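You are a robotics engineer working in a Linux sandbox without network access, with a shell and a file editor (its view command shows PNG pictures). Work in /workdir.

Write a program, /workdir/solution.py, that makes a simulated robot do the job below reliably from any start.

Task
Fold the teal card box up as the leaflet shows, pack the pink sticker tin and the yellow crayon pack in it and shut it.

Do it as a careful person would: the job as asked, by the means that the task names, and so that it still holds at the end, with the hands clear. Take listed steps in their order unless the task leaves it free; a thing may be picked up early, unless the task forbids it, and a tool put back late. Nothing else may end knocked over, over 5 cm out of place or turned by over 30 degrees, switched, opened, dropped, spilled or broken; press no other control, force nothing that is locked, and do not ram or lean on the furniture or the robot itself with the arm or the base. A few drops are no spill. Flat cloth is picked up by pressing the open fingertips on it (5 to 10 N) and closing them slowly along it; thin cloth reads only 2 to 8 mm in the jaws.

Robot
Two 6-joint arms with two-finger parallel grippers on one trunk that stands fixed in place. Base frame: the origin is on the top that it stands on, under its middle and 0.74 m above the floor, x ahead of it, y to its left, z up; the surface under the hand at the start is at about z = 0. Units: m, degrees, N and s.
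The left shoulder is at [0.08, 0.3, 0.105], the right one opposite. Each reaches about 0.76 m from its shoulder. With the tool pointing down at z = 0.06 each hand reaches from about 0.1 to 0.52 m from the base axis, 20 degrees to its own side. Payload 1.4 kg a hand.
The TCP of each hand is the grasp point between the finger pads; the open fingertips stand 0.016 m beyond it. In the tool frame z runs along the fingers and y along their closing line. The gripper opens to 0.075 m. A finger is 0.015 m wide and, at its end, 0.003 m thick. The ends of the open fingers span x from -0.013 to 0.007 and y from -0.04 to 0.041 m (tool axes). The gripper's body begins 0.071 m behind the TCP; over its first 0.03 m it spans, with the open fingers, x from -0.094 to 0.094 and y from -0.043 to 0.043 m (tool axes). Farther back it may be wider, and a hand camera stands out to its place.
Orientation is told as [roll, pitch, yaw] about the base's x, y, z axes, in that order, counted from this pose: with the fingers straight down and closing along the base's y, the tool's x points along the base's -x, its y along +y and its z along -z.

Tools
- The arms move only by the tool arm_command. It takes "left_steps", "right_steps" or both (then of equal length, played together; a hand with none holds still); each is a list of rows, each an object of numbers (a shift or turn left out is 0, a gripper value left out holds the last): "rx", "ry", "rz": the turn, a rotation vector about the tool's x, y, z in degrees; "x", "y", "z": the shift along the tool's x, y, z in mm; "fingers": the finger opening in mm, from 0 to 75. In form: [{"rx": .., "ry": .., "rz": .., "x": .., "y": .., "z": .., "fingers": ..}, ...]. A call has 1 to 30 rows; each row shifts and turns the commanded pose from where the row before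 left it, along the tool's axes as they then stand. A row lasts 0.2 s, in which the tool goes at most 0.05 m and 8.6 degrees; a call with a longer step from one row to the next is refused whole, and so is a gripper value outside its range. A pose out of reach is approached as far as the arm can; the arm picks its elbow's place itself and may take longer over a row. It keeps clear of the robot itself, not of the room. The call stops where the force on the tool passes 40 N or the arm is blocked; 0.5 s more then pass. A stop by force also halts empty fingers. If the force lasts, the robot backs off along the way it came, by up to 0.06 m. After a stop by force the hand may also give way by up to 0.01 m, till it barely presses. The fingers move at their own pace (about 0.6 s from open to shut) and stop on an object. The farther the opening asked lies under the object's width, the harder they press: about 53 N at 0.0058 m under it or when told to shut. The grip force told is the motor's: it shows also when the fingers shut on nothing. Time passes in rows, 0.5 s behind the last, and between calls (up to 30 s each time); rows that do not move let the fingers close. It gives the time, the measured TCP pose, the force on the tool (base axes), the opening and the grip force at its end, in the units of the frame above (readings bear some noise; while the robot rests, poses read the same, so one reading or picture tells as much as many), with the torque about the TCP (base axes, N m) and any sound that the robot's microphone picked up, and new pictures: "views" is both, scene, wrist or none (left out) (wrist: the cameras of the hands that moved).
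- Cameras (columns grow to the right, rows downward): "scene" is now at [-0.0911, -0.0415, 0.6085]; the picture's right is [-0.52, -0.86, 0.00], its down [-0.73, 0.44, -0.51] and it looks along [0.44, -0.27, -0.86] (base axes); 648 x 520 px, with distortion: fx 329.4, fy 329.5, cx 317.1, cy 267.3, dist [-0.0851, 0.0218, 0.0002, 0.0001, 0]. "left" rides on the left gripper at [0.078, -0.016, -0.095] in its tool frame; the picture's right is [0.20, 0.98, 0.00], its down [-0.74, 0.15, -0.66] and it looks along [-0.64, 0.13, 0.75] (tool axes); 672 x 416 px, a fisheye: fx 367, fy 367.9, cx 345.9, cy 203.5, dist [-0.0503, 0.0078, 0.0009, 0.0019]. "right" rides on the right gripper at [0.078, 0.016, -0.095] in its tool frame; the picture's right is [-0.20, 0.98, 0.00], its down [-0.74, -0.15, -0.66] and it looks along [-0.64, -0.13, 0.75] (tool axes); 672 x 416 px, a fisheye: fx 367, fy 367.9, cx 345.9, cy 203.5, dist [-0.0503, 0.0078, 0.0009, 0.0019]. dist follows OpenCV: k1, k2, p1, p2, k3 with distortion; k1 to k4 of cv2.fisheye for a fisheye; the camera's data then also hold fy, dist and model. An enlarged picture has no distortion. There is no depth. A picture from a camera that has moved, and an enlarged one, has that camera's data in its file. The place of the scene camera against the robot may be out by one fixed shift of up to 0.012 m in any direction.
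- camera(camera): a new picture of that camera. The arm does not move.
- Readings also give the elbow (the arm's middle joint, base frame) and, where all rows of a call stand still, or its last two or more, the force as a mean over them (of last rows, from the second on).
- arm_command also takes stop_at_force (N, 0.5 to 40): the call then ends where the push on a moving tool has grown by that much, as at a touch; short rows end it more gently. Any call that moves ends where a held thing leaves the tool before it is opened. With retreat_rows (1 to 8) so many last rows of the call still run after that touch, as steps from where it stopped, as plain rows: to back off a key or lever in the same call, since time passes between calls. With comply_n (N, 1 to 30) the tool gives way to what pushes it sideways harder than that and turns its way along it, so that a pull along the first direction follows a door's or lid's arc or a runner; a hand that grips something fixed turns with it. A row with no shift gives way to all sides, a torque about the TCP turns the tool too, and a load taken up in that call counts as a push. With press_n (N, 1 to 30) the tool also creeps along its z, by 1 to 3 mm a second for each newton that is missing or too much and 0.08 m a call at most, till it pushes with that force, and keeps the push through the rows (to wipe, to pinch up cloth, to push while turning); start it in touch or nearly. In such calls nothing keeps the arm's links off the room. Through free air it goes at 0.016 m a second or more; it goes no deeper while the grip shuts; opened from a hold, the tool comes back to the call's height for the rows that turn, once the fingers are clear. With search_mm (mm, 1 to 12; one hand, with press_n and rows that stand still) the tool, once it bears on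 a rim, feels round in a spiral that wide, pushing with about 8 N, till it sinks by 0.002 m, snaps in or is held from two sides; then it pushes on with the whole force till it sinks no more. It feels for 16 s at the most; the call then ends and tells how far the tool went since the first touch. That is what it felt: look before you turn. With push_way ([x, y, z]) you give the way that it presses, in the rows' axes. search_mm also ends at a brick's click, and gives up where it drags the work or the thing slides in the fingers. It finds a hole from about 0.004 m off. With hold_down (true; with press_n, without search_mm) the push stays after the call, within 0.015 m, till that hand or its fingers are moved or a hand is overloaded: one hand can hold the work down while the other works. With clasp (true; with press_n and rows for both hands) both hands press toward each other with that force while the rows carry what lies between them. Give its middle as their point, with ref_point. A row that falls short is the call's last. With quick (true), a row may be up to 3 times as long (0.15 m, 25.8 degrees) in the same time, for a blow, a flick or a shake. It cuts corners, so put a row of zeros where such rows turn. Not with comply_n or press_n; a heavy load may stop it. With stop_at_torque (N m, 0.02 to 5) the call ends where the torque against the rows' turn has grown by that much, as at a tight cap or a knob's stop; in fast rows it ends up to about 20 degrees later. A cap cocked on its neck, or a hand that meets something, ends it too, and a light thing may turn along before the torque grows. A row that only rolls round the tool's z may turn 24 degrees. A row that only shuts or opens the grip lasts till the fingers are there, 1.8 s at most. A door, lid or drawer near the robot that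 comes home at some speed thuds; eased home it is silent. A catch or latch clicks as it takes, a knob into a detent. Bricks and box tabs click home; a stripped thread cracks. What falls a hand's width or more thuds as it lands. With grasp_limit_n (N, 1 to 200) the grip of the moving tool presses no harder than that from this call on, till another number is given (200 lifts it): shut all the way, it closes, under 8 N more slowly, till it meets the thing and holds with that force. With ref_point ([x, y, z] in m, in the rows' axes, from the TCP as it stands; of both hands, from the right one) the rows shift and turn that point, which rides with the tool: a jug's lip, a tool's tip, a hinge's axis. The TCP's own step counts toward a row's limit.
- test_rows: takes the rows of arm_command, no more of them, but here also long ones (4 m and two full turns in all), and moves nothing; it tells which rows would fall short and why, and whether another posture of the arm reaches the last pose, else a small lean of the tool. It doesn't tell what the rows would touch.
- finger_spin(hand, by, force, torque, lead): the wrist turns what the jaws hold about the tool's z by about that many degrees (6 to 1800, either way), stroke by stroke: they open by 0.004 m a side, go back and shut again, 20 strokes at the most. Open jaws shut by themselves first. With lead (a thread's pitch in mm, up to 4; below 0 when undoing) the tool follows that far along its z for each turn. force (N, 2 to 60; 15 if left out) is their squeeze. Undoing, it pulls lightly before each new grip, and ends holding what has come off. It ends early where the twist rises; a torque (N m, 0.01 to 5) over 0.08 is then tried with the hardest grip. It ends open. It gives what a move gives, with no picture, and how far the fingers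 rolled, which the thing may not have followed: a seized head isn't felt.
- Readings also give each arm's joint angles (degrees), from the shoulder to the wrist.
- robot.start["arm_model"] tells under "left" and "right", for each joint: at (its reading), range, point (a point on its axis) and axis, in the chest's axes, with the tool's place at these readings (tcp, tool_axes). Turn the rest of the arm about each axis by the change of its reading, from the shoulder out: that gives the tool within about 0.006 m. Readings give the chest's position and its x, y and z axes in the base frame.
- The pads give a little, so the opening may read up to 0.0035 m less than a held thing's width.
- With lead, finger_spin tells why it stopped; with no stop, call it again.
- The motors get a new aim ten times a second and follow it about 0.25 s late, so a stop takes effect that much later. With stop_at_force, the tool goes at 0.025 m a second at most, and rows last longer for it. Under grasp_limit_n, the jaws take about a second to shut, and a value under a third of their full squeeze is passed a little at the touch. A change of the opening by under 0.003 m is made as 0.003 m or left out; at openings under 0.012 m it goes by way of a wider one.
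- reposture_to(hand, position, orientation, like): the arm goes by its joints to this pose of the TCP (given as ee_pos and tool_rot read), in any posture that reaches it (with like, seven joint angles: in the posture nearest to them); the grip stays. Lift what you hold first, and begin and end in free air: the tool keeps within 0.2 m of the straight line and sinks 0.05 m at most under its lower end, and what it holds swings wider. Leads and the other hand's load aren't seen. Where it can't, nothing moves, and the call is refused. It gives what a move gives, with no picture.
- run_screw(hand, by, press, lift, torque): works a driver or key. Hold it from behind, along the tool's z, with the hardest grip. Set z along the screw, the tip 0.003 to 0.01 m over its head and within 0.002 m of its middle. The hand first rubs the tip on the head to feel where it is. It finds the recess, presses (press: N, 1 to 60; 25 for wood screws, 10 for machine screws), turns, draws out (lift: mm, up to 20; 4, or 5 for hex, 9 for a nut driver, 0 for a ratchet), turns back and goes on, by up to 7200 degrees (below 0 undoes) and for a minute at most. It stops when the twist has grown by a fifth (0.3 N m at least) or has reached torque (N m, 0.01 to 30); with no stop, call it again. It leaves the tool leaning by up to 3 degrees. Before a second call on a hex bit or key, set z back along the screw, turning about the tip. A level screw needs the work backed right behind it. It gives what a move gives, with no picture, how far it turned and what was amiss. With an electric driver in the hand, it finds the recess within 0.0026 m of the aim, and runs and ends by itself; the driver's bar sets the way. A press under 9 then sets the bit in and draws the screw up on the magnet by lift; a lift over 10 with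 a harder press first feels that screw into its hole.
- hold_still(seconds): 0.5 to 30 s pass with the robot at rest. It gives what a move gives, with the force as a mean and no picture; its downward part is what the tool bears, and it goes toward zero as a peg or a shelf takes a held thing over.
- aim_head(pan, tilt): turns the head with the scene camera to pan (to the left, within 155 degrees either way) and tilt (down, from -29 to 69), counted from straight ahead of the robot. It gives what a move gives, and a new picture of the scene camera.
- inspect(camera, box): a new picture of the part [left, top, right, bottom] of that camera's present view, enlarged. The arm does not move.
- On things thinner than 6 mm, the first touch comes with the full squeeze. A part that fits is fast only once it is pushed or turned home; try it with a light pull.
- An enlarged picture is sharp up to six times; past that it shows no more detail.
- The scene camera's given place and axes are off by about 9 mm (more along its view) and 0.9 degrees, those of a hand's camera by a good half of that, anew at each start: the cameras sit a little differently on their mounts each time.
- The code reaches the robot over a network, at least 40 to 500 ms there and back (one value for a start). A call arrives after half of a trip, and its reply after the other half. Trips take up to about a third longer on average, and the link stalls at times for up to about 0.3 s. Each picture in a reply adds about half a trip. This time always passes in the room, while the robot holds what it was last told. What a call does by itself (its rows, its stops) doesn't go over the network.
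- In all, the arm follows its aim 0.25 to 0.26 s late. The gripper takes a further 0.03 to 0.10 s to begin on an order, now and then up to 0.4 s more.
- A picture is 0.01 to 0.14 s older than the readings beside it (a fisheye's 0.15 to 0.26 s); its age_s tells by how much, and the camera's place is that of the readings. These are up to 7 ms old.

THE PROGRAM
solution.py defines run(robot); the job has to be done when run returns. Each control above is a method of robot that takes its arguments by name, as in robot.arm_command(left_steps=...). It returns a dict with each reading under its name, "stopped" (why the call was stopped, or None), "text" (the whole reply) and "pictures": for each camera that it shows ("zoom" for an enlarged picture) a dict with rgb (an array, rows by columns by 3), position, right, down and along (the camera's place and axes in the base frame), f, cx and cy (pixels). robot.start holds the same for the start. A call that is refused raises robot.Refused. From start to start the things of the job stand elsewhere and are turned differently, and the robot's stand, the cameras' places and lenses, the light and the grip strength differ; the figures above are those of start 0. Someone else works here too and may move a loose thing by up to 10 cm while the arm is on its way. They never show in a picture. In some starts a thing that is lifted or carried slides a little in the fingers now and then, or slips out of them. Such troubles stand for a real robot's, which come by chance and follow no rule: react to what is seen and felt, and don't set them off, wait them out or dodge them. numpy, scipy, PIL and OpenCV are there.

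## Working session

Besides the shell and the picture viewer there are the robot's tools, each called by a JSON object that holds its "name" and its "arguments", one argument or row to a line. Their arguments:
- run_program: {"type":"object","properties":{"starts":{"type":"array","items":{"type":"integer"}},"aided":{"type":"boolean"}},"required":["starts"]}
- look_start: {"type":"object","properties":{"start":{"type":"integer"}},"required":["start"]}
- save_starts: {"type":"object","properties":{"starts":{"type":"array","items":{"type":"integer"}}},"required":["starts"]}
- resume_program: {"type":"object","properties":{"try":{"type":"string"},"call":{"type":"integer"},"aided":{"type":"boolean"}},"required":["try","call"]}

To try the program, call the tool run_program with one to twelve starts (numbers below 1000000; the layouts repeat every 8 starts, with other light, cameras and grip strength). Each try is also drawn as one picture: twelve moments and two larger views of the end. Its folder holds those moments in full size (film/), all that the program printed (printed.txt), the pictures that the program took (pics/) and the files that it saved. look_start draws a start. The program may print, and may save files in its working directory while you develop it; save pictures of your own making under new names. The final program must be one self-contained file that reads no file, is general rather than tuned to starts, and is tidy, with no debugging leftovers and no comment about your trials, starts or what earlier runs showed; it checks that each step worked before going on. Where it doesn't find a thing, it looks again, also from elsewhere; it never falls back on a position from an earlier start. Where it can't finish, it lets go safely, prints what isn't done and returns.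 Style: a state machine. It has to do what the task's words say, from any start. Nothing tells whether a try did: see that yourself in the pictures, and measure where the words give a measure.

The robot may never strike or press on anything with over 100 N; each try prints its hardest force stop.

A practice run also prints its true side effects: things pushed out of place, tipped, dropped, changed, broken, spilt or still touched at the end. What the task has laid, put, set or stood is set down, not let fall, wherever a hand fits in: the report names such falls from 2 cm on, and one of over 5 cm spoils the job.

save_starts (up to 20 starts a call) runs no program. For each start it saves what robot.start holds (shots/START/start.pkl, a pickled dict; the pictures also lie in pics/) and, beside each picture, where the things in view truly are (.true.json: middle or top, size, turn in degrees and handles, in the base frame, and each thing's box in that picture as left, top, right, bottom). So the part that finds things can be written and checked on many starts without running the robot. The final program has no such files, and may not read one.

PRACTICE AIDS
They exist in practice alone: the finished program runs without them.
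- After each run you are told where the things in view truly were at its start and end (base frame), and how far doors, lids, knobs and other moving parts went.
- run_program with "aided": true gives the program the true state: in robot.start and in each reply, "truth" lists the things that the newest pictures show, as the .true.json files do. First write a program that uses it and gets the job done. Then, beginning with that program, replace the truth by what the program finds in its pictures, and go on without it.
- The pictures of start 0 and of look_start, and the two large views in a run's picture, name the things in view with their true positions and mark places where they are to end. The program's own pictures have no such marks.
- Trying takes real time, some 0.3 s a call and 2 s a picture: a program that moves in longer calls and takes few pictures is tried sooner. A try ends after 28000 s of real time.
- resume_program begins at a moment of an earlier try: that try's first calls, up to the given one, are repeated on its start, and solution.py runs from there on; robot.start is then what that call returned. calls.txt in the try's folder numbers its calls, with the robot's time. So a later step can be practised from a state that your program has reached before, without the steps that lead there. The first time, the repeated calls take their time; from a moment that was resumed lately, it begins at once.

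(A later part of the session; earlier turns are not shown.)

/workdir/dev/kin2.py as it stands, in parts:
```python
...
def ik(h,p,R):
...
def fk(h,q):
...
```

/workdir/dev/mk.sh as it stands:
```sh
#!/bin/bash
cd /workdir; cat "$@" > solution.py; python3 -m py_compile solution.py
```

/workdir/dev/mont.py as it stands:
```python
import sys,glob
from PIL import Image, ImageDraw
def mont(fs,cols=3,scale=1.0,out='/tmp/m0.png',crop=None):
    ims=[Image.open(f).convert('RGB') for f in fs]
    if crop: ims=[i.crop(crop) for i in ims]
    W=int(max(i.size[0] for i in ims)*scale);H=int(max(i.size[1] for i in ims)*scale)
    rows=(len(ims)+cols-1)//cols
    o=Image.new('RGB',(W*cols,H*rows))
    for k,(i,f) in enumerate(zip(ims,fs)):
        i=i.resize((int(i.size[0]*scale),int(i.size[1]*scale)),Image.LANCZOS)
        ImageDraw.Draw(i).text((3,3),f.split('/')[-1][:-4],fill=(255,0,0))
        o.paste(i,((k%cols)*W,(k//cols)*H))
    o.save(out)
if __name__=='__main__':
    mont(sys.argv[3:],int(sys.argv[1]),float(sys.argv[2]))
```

```bash
cd /workdir; cat > dev/lib1.py <<'E'
import numpy as np, pickle
from scipy.spatial.transform import Rotation as Rot
np.set_printoptions(precision=1,suppress=True,linewidth=160)
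R0=np.diag([-1.,1.,-1.])
def rpy(r,p,y): return Rot.from_euler('xyz',[r,p,y],degrees=True).as_matrix()@R0
def rv(v): return Rot.from_rotvec(np.radians(v)).as_matrix()
def Rz(a): return rv([0,0,a])
def pose_of(r,h): return np.array(r[h+'_ee_pos'],float), rpy(*r[h+'_tool_rot'])
TIP=np.array([-0.001,0,0.016])
def tool(yaw,lean_to=0,lean=0):
    a=np.radians(lean_to); return rv(np.array([-np.sin(a),np.cos(a),0])*lean)@rpy(0,0,yaw)
def at(tip,R,g=None,off=TIP): return (np.array(tip,float)-R@off,R,g)
OFF={'left':np.radians([1.52,0.82,0.05,2.93,0.81,1.5]),'right':np.radians([0.27,0.7,-0.1,0.26,-1.92,-1.97])}
class Bot:
    def __init__(s,robot):
        s.r=robot; s.last=robot.start; s.log=[]; s.truth={}
        s.cmd={h:pose_of(s.last,h) for h in('left','right')}
        s.note(robot.start); s.txt=open('out.txt','w')
    def p(s,*a): print(*a,file=s.txt,flush=True)
    def note(s,r):
        if 'left_ee_pos' in r: s.last=r
        for t in r.get('truth') or []: s.truth[t['name']]=t
        s.seen=[t['name'] for t in r.get('truth') or []]
        if 'scene' in r.get('pictures',{}): s.scene=r['pictures']['scene']
        s.log.append({k:v for k,v in r.items() if k not in('pictures','text')})
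        return r
    def save(s): pickle.dump(s.log,open('log.pkl','wb'))
    def true(s,h,pose): return fk(h,ik(h,*pose[:2])[0]+OFF[h])[:2]
    def now(s,h): return s.true(h,pose_of(s.last,h))
    def aim(s,h): return s.true(h,s.cmd[h])
    def tip(s,h,off=TIP): p,R=s.now(h); return p+R@off
    def rows(s,h,way,step=0.03,turn=7.0):
        p,R=s.aim(h); cp,cR=s.cmd[h]; out=[]
        for w in way:
            q=np.array(w[0],float) if w[0] is not None else p; S=w[1] if w[1] is not None else R
            g=w[2] if len(w)>2 else None
            rot=Rot.from_matrix(R.T@S).as_rotvec(degrees=True)
            n=max(1,int(np.ceil(max(np.linalg.norm(q-p)/step,np.linalg.norm(rot)/turn)-1e-6))); d=(q-p)/n
            for i in range(n):
                p=p+d; R=R@rv(rot/n); j=ik(h,p,R)[0]-OFF[h]; np_,nR=fk(h,j)[:2]; m=min(ik(h,np_,nR)[1],ik(h,p,R)[1]+5)
                t=cR.T@(np_-cp)*1000; r=Rot.from_matrix(cR.T@nR).as_rotvec(degrees=True)
                row=dict(x=t[0],y=t[1],z=t[2],rx=r[0],ry=r[1],rz=r[2])
                if g is not None: row['fingers']=g
                out.append(({k:float(v) for k,v in row.items()},np_,nR,m)); cp,cR=np_,nR
        return out
    def go(s,h,way,step=0.03,turn=7.0,**kw):
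        rows=s.rows(h,way,step,turn)
        if min(x[3] for x in rows)<1: s.p('REACH',h,[round(x[3]) for x in rows])
        if 'press_n' in kw: kw['push_way']=list(map(float,s.cmd[h][1].T@kw.get('push_way',[0,0,-1])))
        for i in range(0,len(rows),30):
            c=rows[i:i+30]; k=dict(kw)
            if i+30<len(rows): k.pop('views',None)
            r=s.note(s.r.arm_command(**{h+'_steps':[x[0] for x in c]},**k))
            s.cmd[h]=c[-1][1:3]
            short=[v for k,v in r.items() if 'out of reach' in k]
            if short or r['stopped']:
                s.p('STOP',short,r['stopped']); s.cmd[h]=pose_of(r,h); break
            if 'press_n' in kw: s.cmd[h][0][2]=r[h+'_ee_pos'][2]
        return r
    def box(s):
        t=s.truth['teal card box']; return np.array([*t['centre'][:2],0]),t['yaw']
    def B(s,u,v,z): c,y=s.box(); return c+Rz(y)@np.array([u,v,z])/1000
    def U(s,P): c,y=s.box(); return Rz(-y)@(P-c)*1000
    def ang(s,n): return s.truth['teal card box '+n]['now']
    def show(s,h,tag='',off=TIP):
        r=s.last; p,R=s.aim(h); b=s.truth['teal card box']
        s.p(tag,h[0],'uvz',s.U(s.tip(h,off)),'cmd',s.U(p+R@off),'F',r[h+'_ft_force'],'box',b['centre'],b['yaw'],b['tilt'],{n[14:]:s.truth[n]['now'] for n in s.seen if 'now' in s.truth[n] and abs(s.truth[n]['now'])>0.5},*[v for k,v in r.items() if 'sound' in k or 'hear' in k])
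    def zoom(s,P,w=80):
        c=s.scene; d=np.array(P)-c['position']
        a,e=(d@c['right'])/(d@c['along']),(d@c['down'])/(d@c['along']); k=c['dist']; r2=a*a+e*e; q=1+k[0]*r2+k[1]*r2*r2
        u=np.clip(c['cx']+c['f']*a*q,w,648-w); v=np.clip(c['cy']+c['f']*e*q,w*.8,520-w*.8)
        return s.note(s.r.inspect(camera='scene',box=[int(u-w),int(v-w*.8),int(u+w),int(v+w*.8)]))
E
cat > dev/e5.py <<'E'
def run(robot):
    b=Bot(robot); B=b.B
    b.note(robot.aim_head(pan=-25,tilt=66))
    RL=tool(-45,120,20); h='left'
    b.go(h,[at([0.28,0.1,0.12],RL,0),at(B(35,35,50),RL),at(B(35,35,10),RL)]); b.show(h)
    b.go(h,[(None,None)]*6,press_n=20); b.show(h,'press')
    b.go(h,[(b.aim(h)[0]+[-0.05,0,0],None)],step=0.005,press_n=20,hold_down=True); b.show(h,'drag')
    h='right'; g=30; off=TIP+[0,-g/2000,0]; y=b.box()[1]; RR=tool(90+y,y,22)
    b.go(h,[at([0.3,-0.45,0.12],tool(0),g),at([0.3,-0.25,0.1],tool(45)),at(B(156,-40,30),RR,g,off),at(B(156,-40,7),RR,g,off)]); b.show(h,'over',off)
    b.go(h,[(None,None)]*10,press_n=2); b.show(h,'down',off)
    mv=lambda d,**k: b.go(h,[(b.aim(h)[0]+Rz(y)@np.array(d)/1000,None)],**k)
    mv([-30,0,0],step=0.001,press_n=1); b.show(h,'slide',off)
    mv([-5,0,0],step=0.001,press_n=1); b.show(h,'slide',off)
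    prev=np.zeros(3)
    for a in range(10,131,10):
        t=np.radians(a); cur=np.array([57*np.cos(t)-57,0,57*np.sin(t)])
        if a>40: cur[2]=min(cur[2],37)
        mv(cur-prev,step=0.004); prev=cur; b.show(h,str(a),off)
        if a==40: robot.camera(camera='right')
        if a==100: break
    robot.camera(camera='right'); b.note(robot.camera(camera='scene'))
    for k in range(5): mv([15,0,0],step=0.01); b.show(h,'back',off)
    b.note(robot.hold_still(seconds=10)); b.show(h,'wait',off)
    b.save()
E
dev/mk.sh dev/lib1.py dev/kin2.py dev/e5.py
```

```text
(no output)
```

{"name": "run_program", "arguments": {
  "starts": [6],
  "aided": true
}}

```text
start 6: the program ran to its end; ended at 53 s after 27 calls; force stops 0; side effects: mail box is still touched; picture: runs/011_start6/film.png
truly, at the start (base frame, m): teal card box middle [0.214, -0.122, 0.002], turned 1.0 degrees; pink sticker tin middle [0.169, -0.439, 0.009], turned 30.0 degrees; teal card box inside top [0.214, -0.12, 0.003], turned 1.0 degrees; yellow crayon pack middle [0.328, -0.404, 0.008], turned 32.0 degrees; teal card box right lid wing middle [0.321, 0.099, 0.002], turned to 0.0 degrees (shut 90.0, open 0.0); teal card box lid flap middle [0.211, 0.196, 0.002], turned to 0.0 degrees (shut 90.0, open 0.0); teal card box lid middle [0.212, 0.095, 0.002], turned to 0.0 degrees (shut 90.0, open 0.0); teal card box right back ear middle [0.334, -0.013, 0.002], turned to 0.0 degrees (shut 90.0, open 0.0); card box leaflet middle [0.515, -0.027, 0.133], turned -98.0 degrees; teal card box left lid wing middle [0.102, 0.097, 0.002], turned to 0.0 degrees (shut 90.0, open 0.0); teal card box back wall middle [0.213, -0.011, 0.002], turned to -0.0 degrees (shut 90.0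, open 0.0); teal card box inner wall middle [0.216, -0.297, 0.002], turned to -0.0 degrees (shut 90.0, open 0.0); teal card box wall top middle [0.216, -0.265, 0.002], turned to -0.0 degrees (shut 90.0, open 0.0); teal card box left front ear middle [0.095, -0.231, 0.002], turned to -0.0 degrees (shut 90.0, open 0.0); teal card box right side middle [0.335, -0.12, 0.002], turned to -0.0 degrees (shut 90.0, open 0.0); teal card box front wall middle [0.215, -0.232, 0.002], turned to -0.0 degrees (shut 90.0, open 0.0)
truly, at the end (base frame, m): teal card box middle [0.192, -0.128, 0.002], turned 0.0 degrees; pink sticker tin middle [0.169, -0.439, 0.009], turned 30.0 degrees; teal card box inside top [0.192, -0.126, 0.003], turned 0.0 degrees; teal card box right side middle [0.313, -0.128, 0.002], turned to 0.1 degrees (shut 90.0, open 0.0); teal card box back wall middle [0.192, -0.017, 0.002], turned to 0.0 degrees (shut 90.0, open 0.0); teal card box right front ear middle [0.312, -0.236, 0.002], turned to 0.0 degrees (shut 90.0, open 0.0); teal card box right back ear middle [0.312, -0.02, 0.002], turned to 0.3 degrees (shut 90.0, open 0.0); teal card box front wall middle [0.192, -0.239, 0.002], turned to -0.0 degrees (shut 90.0, open 0.0); teal card box left side middle [0.071, -0.128, 0.002], turned to 0.1 degrees (shut 90.0, open 0.0); teal card box left back ear middle [0.071, -0.02, 0.002], turned to 0.2 degrees (shut 90.0, open 0.0); teal card box wall top middle [0.192, -0.271, 0.002], turned to 0.0 degrees (shut 90.0, open 0.0); teal card box lid middle [0.192, 0.088, 0.002], turned to -0.0 degrees (shut 90.0, open 0.0); teal card box right lid wing middle [0.301, 0.092, 0.002], turned to 0.0 degrees (shut 90.0, open 0.0); teal card box inner wall middle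 [0.192, -0.303, 0.002], turned to 0.0 degrees (shut 90.0, open 0.0); teal card box left front ear middle [0.071, -0.235, 0.002], turned to 0.0 degrees (shut 90.0, open 0.0); card box leaflet middle [0.519, -0.028, 0.133], turned -98.0 degrees
truly, parts that move: teal card box right lid wing turns from 90 (shut) to 0 (open) degrees: 0 at the start, 0 to 0 on the way, 0 at the end; teal card box lid flap turns from 90 (shut) to 0 (open) degrees: 0 at the start, 0 to 0 on the way, 0 at the end; teal card box lid turns from 90 (shut) to 0 (open) degrees: 0 at the start, -0.1 to 0 on the way, -0 at the end; teal card box right back ear turns from 90 (shut) to 0 (open) degrees: 0 at the start, 0 to 0.3 on the way, 0.3 at the end; teal card box left lid wing turns from 90 (shut) to 0 (open) degrees: 0 at the start, 0 to 0 on the way, 0 at the end; teal card box back wall turns from 90 (shut) to 0 (open) degrees: -0 at the start, -0 to 0.1 on the way, 0 at the end; teal card box inner wall turns from 90 (shut) to 0 (open) degrees: -0 at the start, -0 to -0 on the way, 0 at the end; teal card box wall top turns from 90 (shut) to 0 (open) degrees: -0 at the start, -0 to -0 on the way, 0 at the end
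```

```bash
cd /workdir; cat $(ls -d runs/* | tail -1)/out.txt
```

```text
 l uvz [34.6 33.6 10.4] cmd [35. 35. 10.] F [-0.3, 0.0, 1.6] box [0.214, -0.122, 0.002] 1.0 0 {}
press l uvz [34.5 34.3  3.9] cmd [35.  35.1  4. ] F [-2.3, 4.2, 18.7] box [0.214, -0.122, 0.002] 1.0 0 {}
drag l uvz [26.9 30.6  5.8] cmd [-7.6 39.7  5.8] F [6.9, 4.4, 19.2] box [0.206, -0.126, 0.002] 0.0 0 {}
STOP [] stopped in row 26 (right hand): the arm was blocked; the commanded pose is now the measured one
over r uvz [155.8 -41.8  28.3] cmd [155.8 -41.8  28.3] F [0.9, 0.9, 0.1] box [0.207, -0.127, 0.002] 0.0 0 {}
down r uvz [155.9 -42.   22.3] cmd [155.7 -41.8  22.3] F [1.1, 0.8, 1.2] box [0.207, -0.127, 0.002] 0.0 0 {}
slide r uvz [125.7 -44.3   1.8] cmd [125.6 -41.9   1.7] F [3.2, 0.9, 0.3] box [0.207, -0.127, 0.002] 0.0 0 {}
slide r uvz [123.9 -43.6   1. ] cmd [120.5 -41.9   0.9] F [1.7, 0.6, 1.0] box [0.207, -0.127, 0.002] 0.0 0 {}
10 r uvz [120.5 -44.1   9.3] cmd [119.7 -41.9  10.8] F [0.6, 0.4, -1.2] box [0.207, -0.127, 0.002] 0.0 0 {}
20 r uvz [117.9 -44.1  19.5] cmd [117.1 -41.9  20.4] F [-0.4, 0.3, -0.8] box [0.207, -0.127, 0.002] 0.0 0 {}
30 r uvz [113.9 -43.4  28.4] cmd [112.9 -41.9  29.4] F [0.5, -0.6, -0.7] box [0.207, -0.127, 0.002] 0.0 0 {}
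40 r uvz [116.5 -42.2  32.9] cmd [108.2 -40.9  37.5] F [2.7, -0.8, -1.6] box [0.206, -0.128, 0.002] 0.0 0 {}
50 r uvz [118.2 -41.7  34.4] cmd [103.2 -40.9  37.9] F [8.2, -0.8, 0.4] box [0.204, -0.128, 0.002] 0.0 0 {}
60 r uvz [120.6 -41.3  34.6] cmd [ 98.  -40.9  37.9] F [11.8, -3.8, 2.9] box [0.201, -0.128, 0.002] 0.0 0 {}
70 r uvz [124.9 -42.4  33.8] cmd [ 95.  -42.9  37.9] F [16.9, -3.6, 6.0] box [0.195, -0.126, 0.002] 0.0 0 {}
80 r uvz [129.3 -42.5  33.4] cmd [ 90.4 -43.9  37.9] F [19.8, -5.9, 8.1] box [0.19, -0.125, 0.002] 0.0 0 {}
90 r uvz [132.4 -43.5  32.3] cmd [ 85.5 -45.9  37.9] F [21.8, -8.6, 10.4] box [0.185, -0.123, 0.002] 0.0 0 {}
100 r uvz [136.5 -44.6  32.3] cmd [ 81.6 -47.9  37.9] F [25.3, -9.2, 9.8] box [0.179, -0.121, 0.002] 0.0 0 {}
back r uvz [135.  -46.8  32.1] cmd [ 96.6 -47.9  37.9] F [10.3, -3.3, -2.3] box [0.179, -0.121, 0.002] 0.0 0 {}
back r uvz [130.5 -46.1  32.1] cmd [108.6 -45.9  37.9] F [3.0, -1.9, -3.1] box [0.182, -0.123, 0.002] 0.0 0 {}
back r uvz [124.7 -44.   35.9] cmd [117.6 -41.9  37.9] F [-1.1, -0.7, -0.5] box [0.188, -0.127, 0.002] 0.0 0 {}
back r uvz [131.6 -43.3  38.6] cmd [129.6 -40.9  37.9] F [-2.3, -0.5, -0.6] box [0.191, -0.128, 0.002] 0.0 0 {}
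back r uvz [144.4 -42.7  37.7] cmd [143.6 -40.9  37.9] F [-1.5, -1.5, -0.5] box [0.192, -0.128, 0.002] 0.0 0 {}
wait r uvz [144.6 -42.6  37.7] cmd [143.6 -40.9  37.9] F [-1.2, -1.0, 0.1] box [0.192, -0.128, 0.002] 0.0 0 {}
```

```bash
cd /workdir; cat > dev/e5.py <<'E'
def run(robot):
    b=Bot(robot); B=b.B
    b.note(robot.aim_head(pan=-25,tilt=66))
    h='right'; y=b.box()[1]; RR=tool(90+y,y,2); off=TIP+[0,0.039,0]
    b.go(h,[at([0.27,-0.45,0.12],tool(0),75),at([0.27,-0.25,0.1],tool(45)),at(B(78,-30,40),RR,75,off),at(B(78,-30,9),RR,75,off)]); b.show(h,'over',off)
    b.go(h,[(None,None)]*6,press_n=10,views='wrist'); b.show(h,'down',off)
    r=b.go(h,[(None,None,0)]*6,press_n=10,grasp_limit_n=6,views='wrist'); b.p(r['right_finger_gap'],r['right_gripper_force'])
    off=TIP+[0,r['right_finger_gap']/2+0.0015,0]; b.show(h,'pinch',off)
    for a in range(6,60,8):
        p,R=b.aim(h); t=p+R@off
        r=b.go(h,[at(t,tool(90+y,y,-a),None,off)],turn=2,press_n=10); b.show(h,'%d gap %.1f'%(a,r['right_finger_gap']*1000),off)
    b.note(robot.camera(camera='scene'));robot.camera(camera='right')
    b.go(h,[(None,None,75)]*3); b.show(h,'open',off)
    b.note(robot.hold_still(seconds=5)); b.show(h,'wait',off)
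    b.save()
E
dev/mk.sh dev/lib1.py dev/kin2.py dev/e5.py
```

```text
(no output)
```

{"name": "run_program", "arguments": {
  "starts": [6],
  "aided": true
}}

```text
start 6: the program ran to its end; ended at 33 s after 15 calls; force stops 0; side effects: mail box is still touched; mail box right side is still touched; picture: runs/012_start6/film.png
truly, at the start (base frame, m): teal card box middle [0.214, -0.122, 0.002], turned 1.0 degrees; pink sticker tin middle [0.169, -0.439, 0.009], turned 30.0 degrees; teal card box inside top [0.214, -0.12, 0.003], turned 1.0 degrees; yellow crayon pack middle [0.328, -0.404, 0.008], turned 32.0 degrees; teal card box right lid wing middle [0.321, 0.099, 0.002], turned to 0.0 degrees (shut 90.0, open 0.0); teal card box lid flap middle [0.211, 0.196, 0.002], turned to 0.0 degrees (shut 90.0, open 0.0); teal card box lid middle [0.212, 0.095, 0.002], turned to 0.0 degrees (shut 90.0, open 0.0); teal card box right back ear middle [0.334, -0.013, 0.002], turned to 0.0 degrees (shut 90.0, open 0.0); card box leaflet middle [0.515, -0.027, 0.133], turned -98.0 degrees; teal card box left lid wing middle [0.102, 0.097, 0.002], turned to 0.0 degrees (shut 90.0, open 0.0); teal card box back wall middle [0.213, -0.011, 0.002], turned to -0.0 degrees (shut 90.0, open 0.0); teal card box inner wall middle [0.216, -0.297, 0.002], turned to -0.0 degrees (shut 90.0, open 0.0); teal card box wall top middle [0.216, -0.265, 0.002], turned to -0.0 degrees (shut 90.0, open 0.0); teal card box left front ear middle [0.095, -0.231, 0.002], turned to -0.0 degrees (shut 90.0, open 0.0); teal card box right side middle [0.335, -0.12, 0.002], turned to -0.0 degrees (shut 90.0, open 0.0); teal card box front wall middle [0.215,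 -0.232, 0.002], turned to -0.0 degrees (shut 90.0, open 0.0)
truly, at the end (base frame, m): teal card box middle [0.236, -0.125, 0.002], turned 2.0 degrees; pink sticker tin middle [0.169, -0.439, 0.009], turned 30.0 degrees; teal card box inside top [0.236, -0.124, 0.003], turned 2.0 degrees; yellow crayon pack middle [0.328, -0.404, 0.008], turned 32.0 degrees; teal card box right side middle [0.357, -0.121, 0.002], turned to 0.2 degrees (shut 90.0, open 0.0); teal card box right front ear middle [0.361, -0.228, 0.002], turned to 0.0 degrees (shut 90.0, open 0.0); teal card box front wall middle [0.24, -0.236, 0.002], turned to 0.0 degrees (shut 90.0, open 0.0); teal card box right back ear middle [0.353, -0.013, 0.002], turned to 0.1 degrees (shut 90.0, open 0.0); teal card box wall top middle [0.242, -0.268, 0.002], turned to -0.0 degrees (shut 90.0, open 0.0); teal card box back wall middle [0.232, -0.015, 0.002], turned to 0.0 degrees (shut 90.0, open 0.0); teal card box inner wall middle [0.243, -0.3, 0.002], turned to -0.0 degrees (shut 90.0, open 0.0); card box leaflet middle [0.515, -0.027, 0.133], turned -98.0 degrees; teal card box left side middle [0.116, -0.13, 0.002], turned to 0.0 degrees (shut 90.0, open 0.0); teal card box left front ear middle [0.12, -0.237, 0.002], turned to 0.0 degrees (shut 90.0, open 0.0); teal card box lid flap middle [0.224, 0.192, 0.002], turned to -0.0 degrees (shut 90.0, open 0.0); teal card box right lid wing middle [0.337, 0.098, 0.002], turned to 0.1 degrees (shut 90.0, open 0.0)
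truly, parts that move: teal card box right lid wing turns from 90 (shut) to 0 (open) degrees: 0 at the start, 0 to 0.1 on the way, 0.1 at the end; teal card box lid flap turns from 90 (shut) to 0 (open) degrees: 0 at the start, 0 to 0 on the way, -0 at the end; teal card box lid turns from 90 (shut) to 0 (open) degrees: 0 at the start, 0 to 0 on the way, 0 at the end; teal card box right back ear turns from 90 (shut) to 0 (open) degrees: 0 at the start, 0 to 0.1 on the way, 0.1 at the end; teal card box left lid wing turns from 90 (shut) to 0 (open) degrees: 0 at the start, 0 to 0 on the way, 0 at the end; teal card box back wall turns from 90 (shut) to 0 (open) degrees: -0 at the start, -0 to -0 on the way, 0 at the end; teal card box inner wall turns from 90 (shut) to 0 (open) degrees: -0 at the start, -0 to -0 on the way, -0 at the end; teal card box wall top turns from 90 (shut) to 0 (open) degrees: -0 at the start, -0 to -0 on the way, -0 at the end
```

```bash
cd /workdir; d=$(ls -d runs/* | tail -1); cat $d/out.txt; python3 dev/mont.py 2 0.8 $(ls $d/pics/*.png | tail -4)
```

```text
over r uvz [ 78.4 -29.4   9.8] cmd [ 78. -30.   9.] F [-0.1, 0.2, 1.0] box [0.214, -0.122, 0.002] 1.0 0 {}
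down r uvz [ 77.8 -30.1  -0.5] cmd [ 77.9 -30.1  -0.5] F [-1.0, -0.3, 8.4] box [0.214, -0.122, 0.002] 1.0 0 {}
0.0622 5.4
pinch r uvz [ 85.4 -30.6  -0.4] cmd [ 85.8 -29.6  -0.4] F [1.8, 1.5, 9.4] box [0.213, -0.121, 0.002] 0.0 0 {'right side': 0.9}
6 gap 61.9 r uvz [ 85.4 -30.1  -0.3] cmd [ 85.8 -29.6  -0.4] F [1.8, 2.7, 14.5] box [0.213, -0.121, 0.002] 0.0 0 {'right side': 9.4}
14 gap 46.2 r uvz [ 78.6 -31.5  -1.1] cmd [ 81.3 -30.   -1.4] F [-3.3, 0.2, 10.1] box [0.217, -0.122, 0.002] 1.0 0 {}
22 gap 25.2 r uvz [ 71.  -31.3  -4.9] cmd [ 72.8 -29.2  -5. ] F [-2.1, -0.4, 3.9] box [0.225, -0.124, 0.002] 2.0 0 {}
30 gap 0.0 r uvz [ 67.3 -28.4 -12.5] cmd [ 65.8 -28.  -12.5] F [0.7, 2.5, -0.9] box [0.232, -0.125, 0.002] 2.0 0 {}
38 gap 0.0 r uvz [ 68.9 -27.2 -18.1] cmd [ 61.8 -26.9 -17.7] F [-0.4, 1.7, 5.3] box [0.236, -0.126, 0.002] 2.0 0 {}
46 gap 0.0 r uvz [ 71.  -26.4 -21.7] cmd [ 60.8 -26.9 -21.2] F [0.4, -0.3, 5.0] box [0.237, -0.126, 0.002] 2.0 0 {}
54 gap 0.0 r uvz [ 73.  -26.  -25.4] cmd [ 60.8 -26.9 -25. ] F [1.8, 0.4, 6.1] box [0.237, -0.126, 0.002] 2.0 0 {}
open r uvz [ 90.  -31.5   1.7] cmd [ 61.7 -27.9 -25. ] F [0.4, -0.5, 20.2] box [0.236, -0.125, 0.002] 2.0 0 {}
wait r uvz [ 90.  -31.5   1.6] cmd [ 61.7 -27.9 -25. ] F [1.1, -0.9, 21.4] box [0.236, -0.125, 0.002] 2.0 0 {}
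```

View /tmp/m0.png

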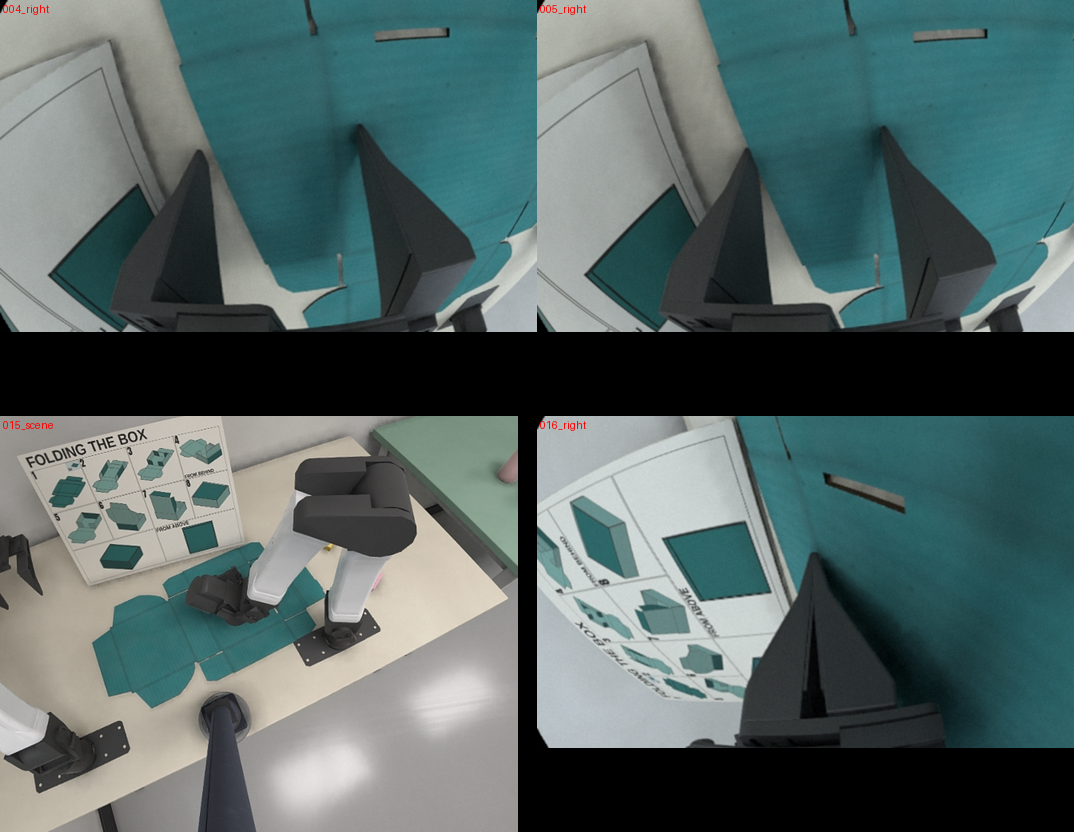

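```bash
cd /workdir; cat runs/012_start6/calls.txt | head -4; cat > dev/e5.py <<'E'
def run(robot):
    b=Bot(robot); B=b.B
    b.note(robot.camera(camera='scene'))
    h='right'; y=b.box()[1]; off=TIP+[0,0.039,0]
    b.go(h,[(None,None)]*8,press_n=25); b.show(h,'down',off)
    r=b.go(h,[(None,None,0)]*6,press_n=25,grasp_limit_n=12); b.p(r['right_finger_gap'],r['right_gripper_force'])
    off=TIP+[0,r['right_finger_gap']/2+0.0015,0]; b.show(h,'pinch',off)
    for a in range(3,50,5):
        p,R=b.aim(h); t=p+R@off
        r=b.go(h,[at(t,tool(90+y,y,-a),None,off)],turn=2.5,press_n=25); b.show(h,'%d gap %.1f %.1f'%(a,r['right_finger_gap']*1000,r['right_gripper_force']),off)
        if r['right_finger_gap']<0.045: break
    robot.camera(camera='right')
    b.go(h,[(None,None,75)]*3); b.show(h,'open',off)
    b.note(robot.hold_still(seconds=5)); b.show(h,'wait',off)
    b.save()
E
dev/mk.sh dev/lib1.py dev/kin2.py dev/e5.py
```

```text
1 1.1 s aim_head
2 6.7 s arm_command
3 8.4 s arm_command
4 15.0 s arm_command
```

{"name": "resume_program", "arguments": {
  "try": "012_start6",
  "call": 2,
  "aided": true
}}

```text
start 6: the program ran to its end; ended at 28 s after 10 calls; force stops 0; side effects: mail box is still touched; picture: runs/013_start6/film.png
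truly, at the start (base frame, m): teal card box middle [0.214, -0.122, 0.002], turned 1.0 degrees; pink sticker tin middle [0.169, -0.439, 0.009], turned 30.0 degrees; teal card box inside top [0.214, -0.12, 0.003], turned 1.0 degrees; yellow crayon pack middle [0.328, -0.404, 0.008], turned 32.0 degrees; teal card box right lid wing middle [0.321, 0.099, 0.002], turned to 0.0 degrees (shut 90.0, open 0.0); teal card box lid flap middle [0.211, 0.196, 0.002], turned to 0.0 degrees (shut 90.0, open 0.0); teal card box lid middle [0.212, 0.095, 0.002], turned to 0.0 degrees (shut 90.0, open 0.0); teal card box right back ear middle [0.334, -0.013, 0.002], turned to 0.0 degrees (shut 90.0, open 0.0); card box leaflet middle [0.515, -0.027, 0.133], turned -98.0 degrees; teal card box left lid wing middle [0.102, 0.097, 0.002], turned to 0.0 degrees (shut 90.0, open 0.0); teal card box back wall middle [0.213, -0.011, 0.002], turned to -0.0 degrees (shut 90.0, open 0.0); teal card box inner wall middle [0.216, -0.297, 0.002], turned to -0.0 degrees (shut 90.0, open 0.0); teal card box wall top middle [0.216, -0.265, 0.002], turned to -0.0 degrees (shut 90.0, open 0.0); teal card box left front ear middle [0.095, -0.231, 0.002], turned to -0.0 degrees (shut 90.0, open 0.0); teal card box right side middle [0.335, -0.12, 0.002], turned to -0.0 degrees (shut 90.0, open 0.0); teal card box front wall middle [0.215, -0.232, 0.002], turned to -0.0 degrees (shut 90.0, open 0.0)
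truly, at the end (base frame, m): teal card box middle [0.221, -0.123, 0.002], turned 1.0 degrees; pink sticker tin middle [0.169, -0.439, 0.009], turned 30.0 degrees; teal card box inside top [0.221, -0.122, 0.003], turned 1.0 degrees; yellow crayon pack middle [0.328, -0.404, 0.008], turned 32.0 degrees; teal card box right side middle [0.342, -0.121, 0.004], turned to 5.0 degrees (shut 90.0, open 0.0); teal card box right front ear middle [0.343, -0.229, 0.004], turned to 0.0 degrees (shut 90.0, open 0.0); teal card box right back ear middle [0.34, -0.014, 0.004], turned to 0.0 degrees (shut 90.0, open 0.0); teal card box front wall middle [0.223, -0.234, 0.002], turned to 0.0 degrees (shut 90.0, open 0.0); teal card box wall top middle [0.223, -0.266, 0.002], turned to 0.0 degrees (shut 90.0, open 0.0); teal card box back wall middle [0.219, -0.013, 0.002], turned to 0.1 degrees (shut 90.0, open 0.0); teal card box inner wall middle [0.224, -0.298, 0.002], turned to -0.0 degrees (shut 90.0, open 0.0); card box leaflet middle [0.515, -0.027, 0.133], turned -98.0 degrees; teal card box left side middle [0.1, -0.125, 0.002], turned to 0.0 degrees (shut 90.0, open 0.0); teal card box lid flap middle [0.216, 0.194, 0.002], turned to -0.0 degrees (shut 90.0, open 0.0); teal card box right lid wing middle [0.327, 0.098, 0.002], turned to 0.0 degrees (shut 90.0, open 0.0); teal card box left front ear middle [0.102, -0.233, 0.002], turned to -0.0 degrees (shut 90.0, open 0.0)
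truly, parts that move: teal card box right lid wing turns from 90 (shut) to 0 (open) degrees: 0 at the start, 0 to 0 on the way, 0 at the end; teal card box lid flap turns from 90 (shut) to 0 (open) degrees: 0 at the start, 0 to 0 on the way, -0 at the end; teal card box lid turns from 90 (shut) to 0 (open) degrees: 0 at the start, 0 to 0 on the way, 0 at the end; teal card box right back ear turns from 90 (shut) to 0 (open) degrees: 0 at the start, 0 to 0 on the way, 0 at the end; teal card box left lid wing turns from 90 (shut) to 0 (open) degrees: 0 at the start, 0 to 0 on the way, 0 at the end; teal card box back wall turns from 90 (shut) to 0 (open) degrees: -0 at the start, -0 to 0.1 on the way, 0.1 at the end; teal card box inner wall turns from 90 (shut) to 0 (open) degrees: -0 at the start, -0 to -0 on the way, -0 at the end; teal card box wall top turns from 90 (shut) to 0 (open) degrees: -0 at the start, -0 to -0 on the way, 0 at the end
```

```bash
cd /workdir; d=$(ls -d runs/* | tail -1); cat $d/out.txt
```

```text
down r uvz [ 76.1 -31.7  -2.5] cmd [ 78.3 -29.7  -2.7] F [2.6, 3.1, 25.5] box [0.214, -0.122, 0.002] 1.0 0 {}
0.0687 14.0
pinch r uvz [ 76.7 -32.3  -2.7] cmd [ 81.4 -29.7  -3.1] F [2.9, 3.8, 24.8] box [0.214, -0.122, 0.002] 1.0 0 {}
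3 gap 68.3 13.1 r uvz [ 76.8 -32.6  -2.9] cmd [ 81.4 -29.7  -3.5] F [1.4, 4.1, 29.1] box [0.214, -0.122, 0.002] 1.0 0 {'right side': 6.1}
8 gap 68.3 11.4 r uvz [ 76.6 -32.6  -3.3] cmd [ 81.4 -29.7  -3.9] F [-0.5, 4.0, 28.6] box [0.214, -0.122, 0.002] 1.0 0 {'right side': 12.2}
13 gap 67.7 8.5 r uvz [ 76.8 -32.9  -3.4] cmd [ 81.4 -29.7  -3.8] F [-3.4, 2.7, 28.0] box [0.214, -0.122, 0.002] 1.0 0 {'right side': 18.6}
18 gap 41.5 0.0 r uvz [ 69.3 -31.5  -4.6] cmd [ 75.4 -28.6  -5.2] F [-7.2, 2.2, 24.1] box [0.22, -0.123, 0.002] 1.0 0 {'right side': 5.0}
open r uvz [ 83.2 -30.8  -1. ] cmd [ 74.4 -28.6  -5.2] F [-3.0, 1.9, 23.5] box [0.221, -0.123, 0.002] 1.0 0 {'right side': 5.0}
wait r uvz [ 83.3 -30.9  -1. ] cmd [ 74.4 -28.6  -5.2] F [-3.7, 1.3, 23.7] box [0.221, -0.123, 0.002] 1.0 0 {'right side': 5.0}
```

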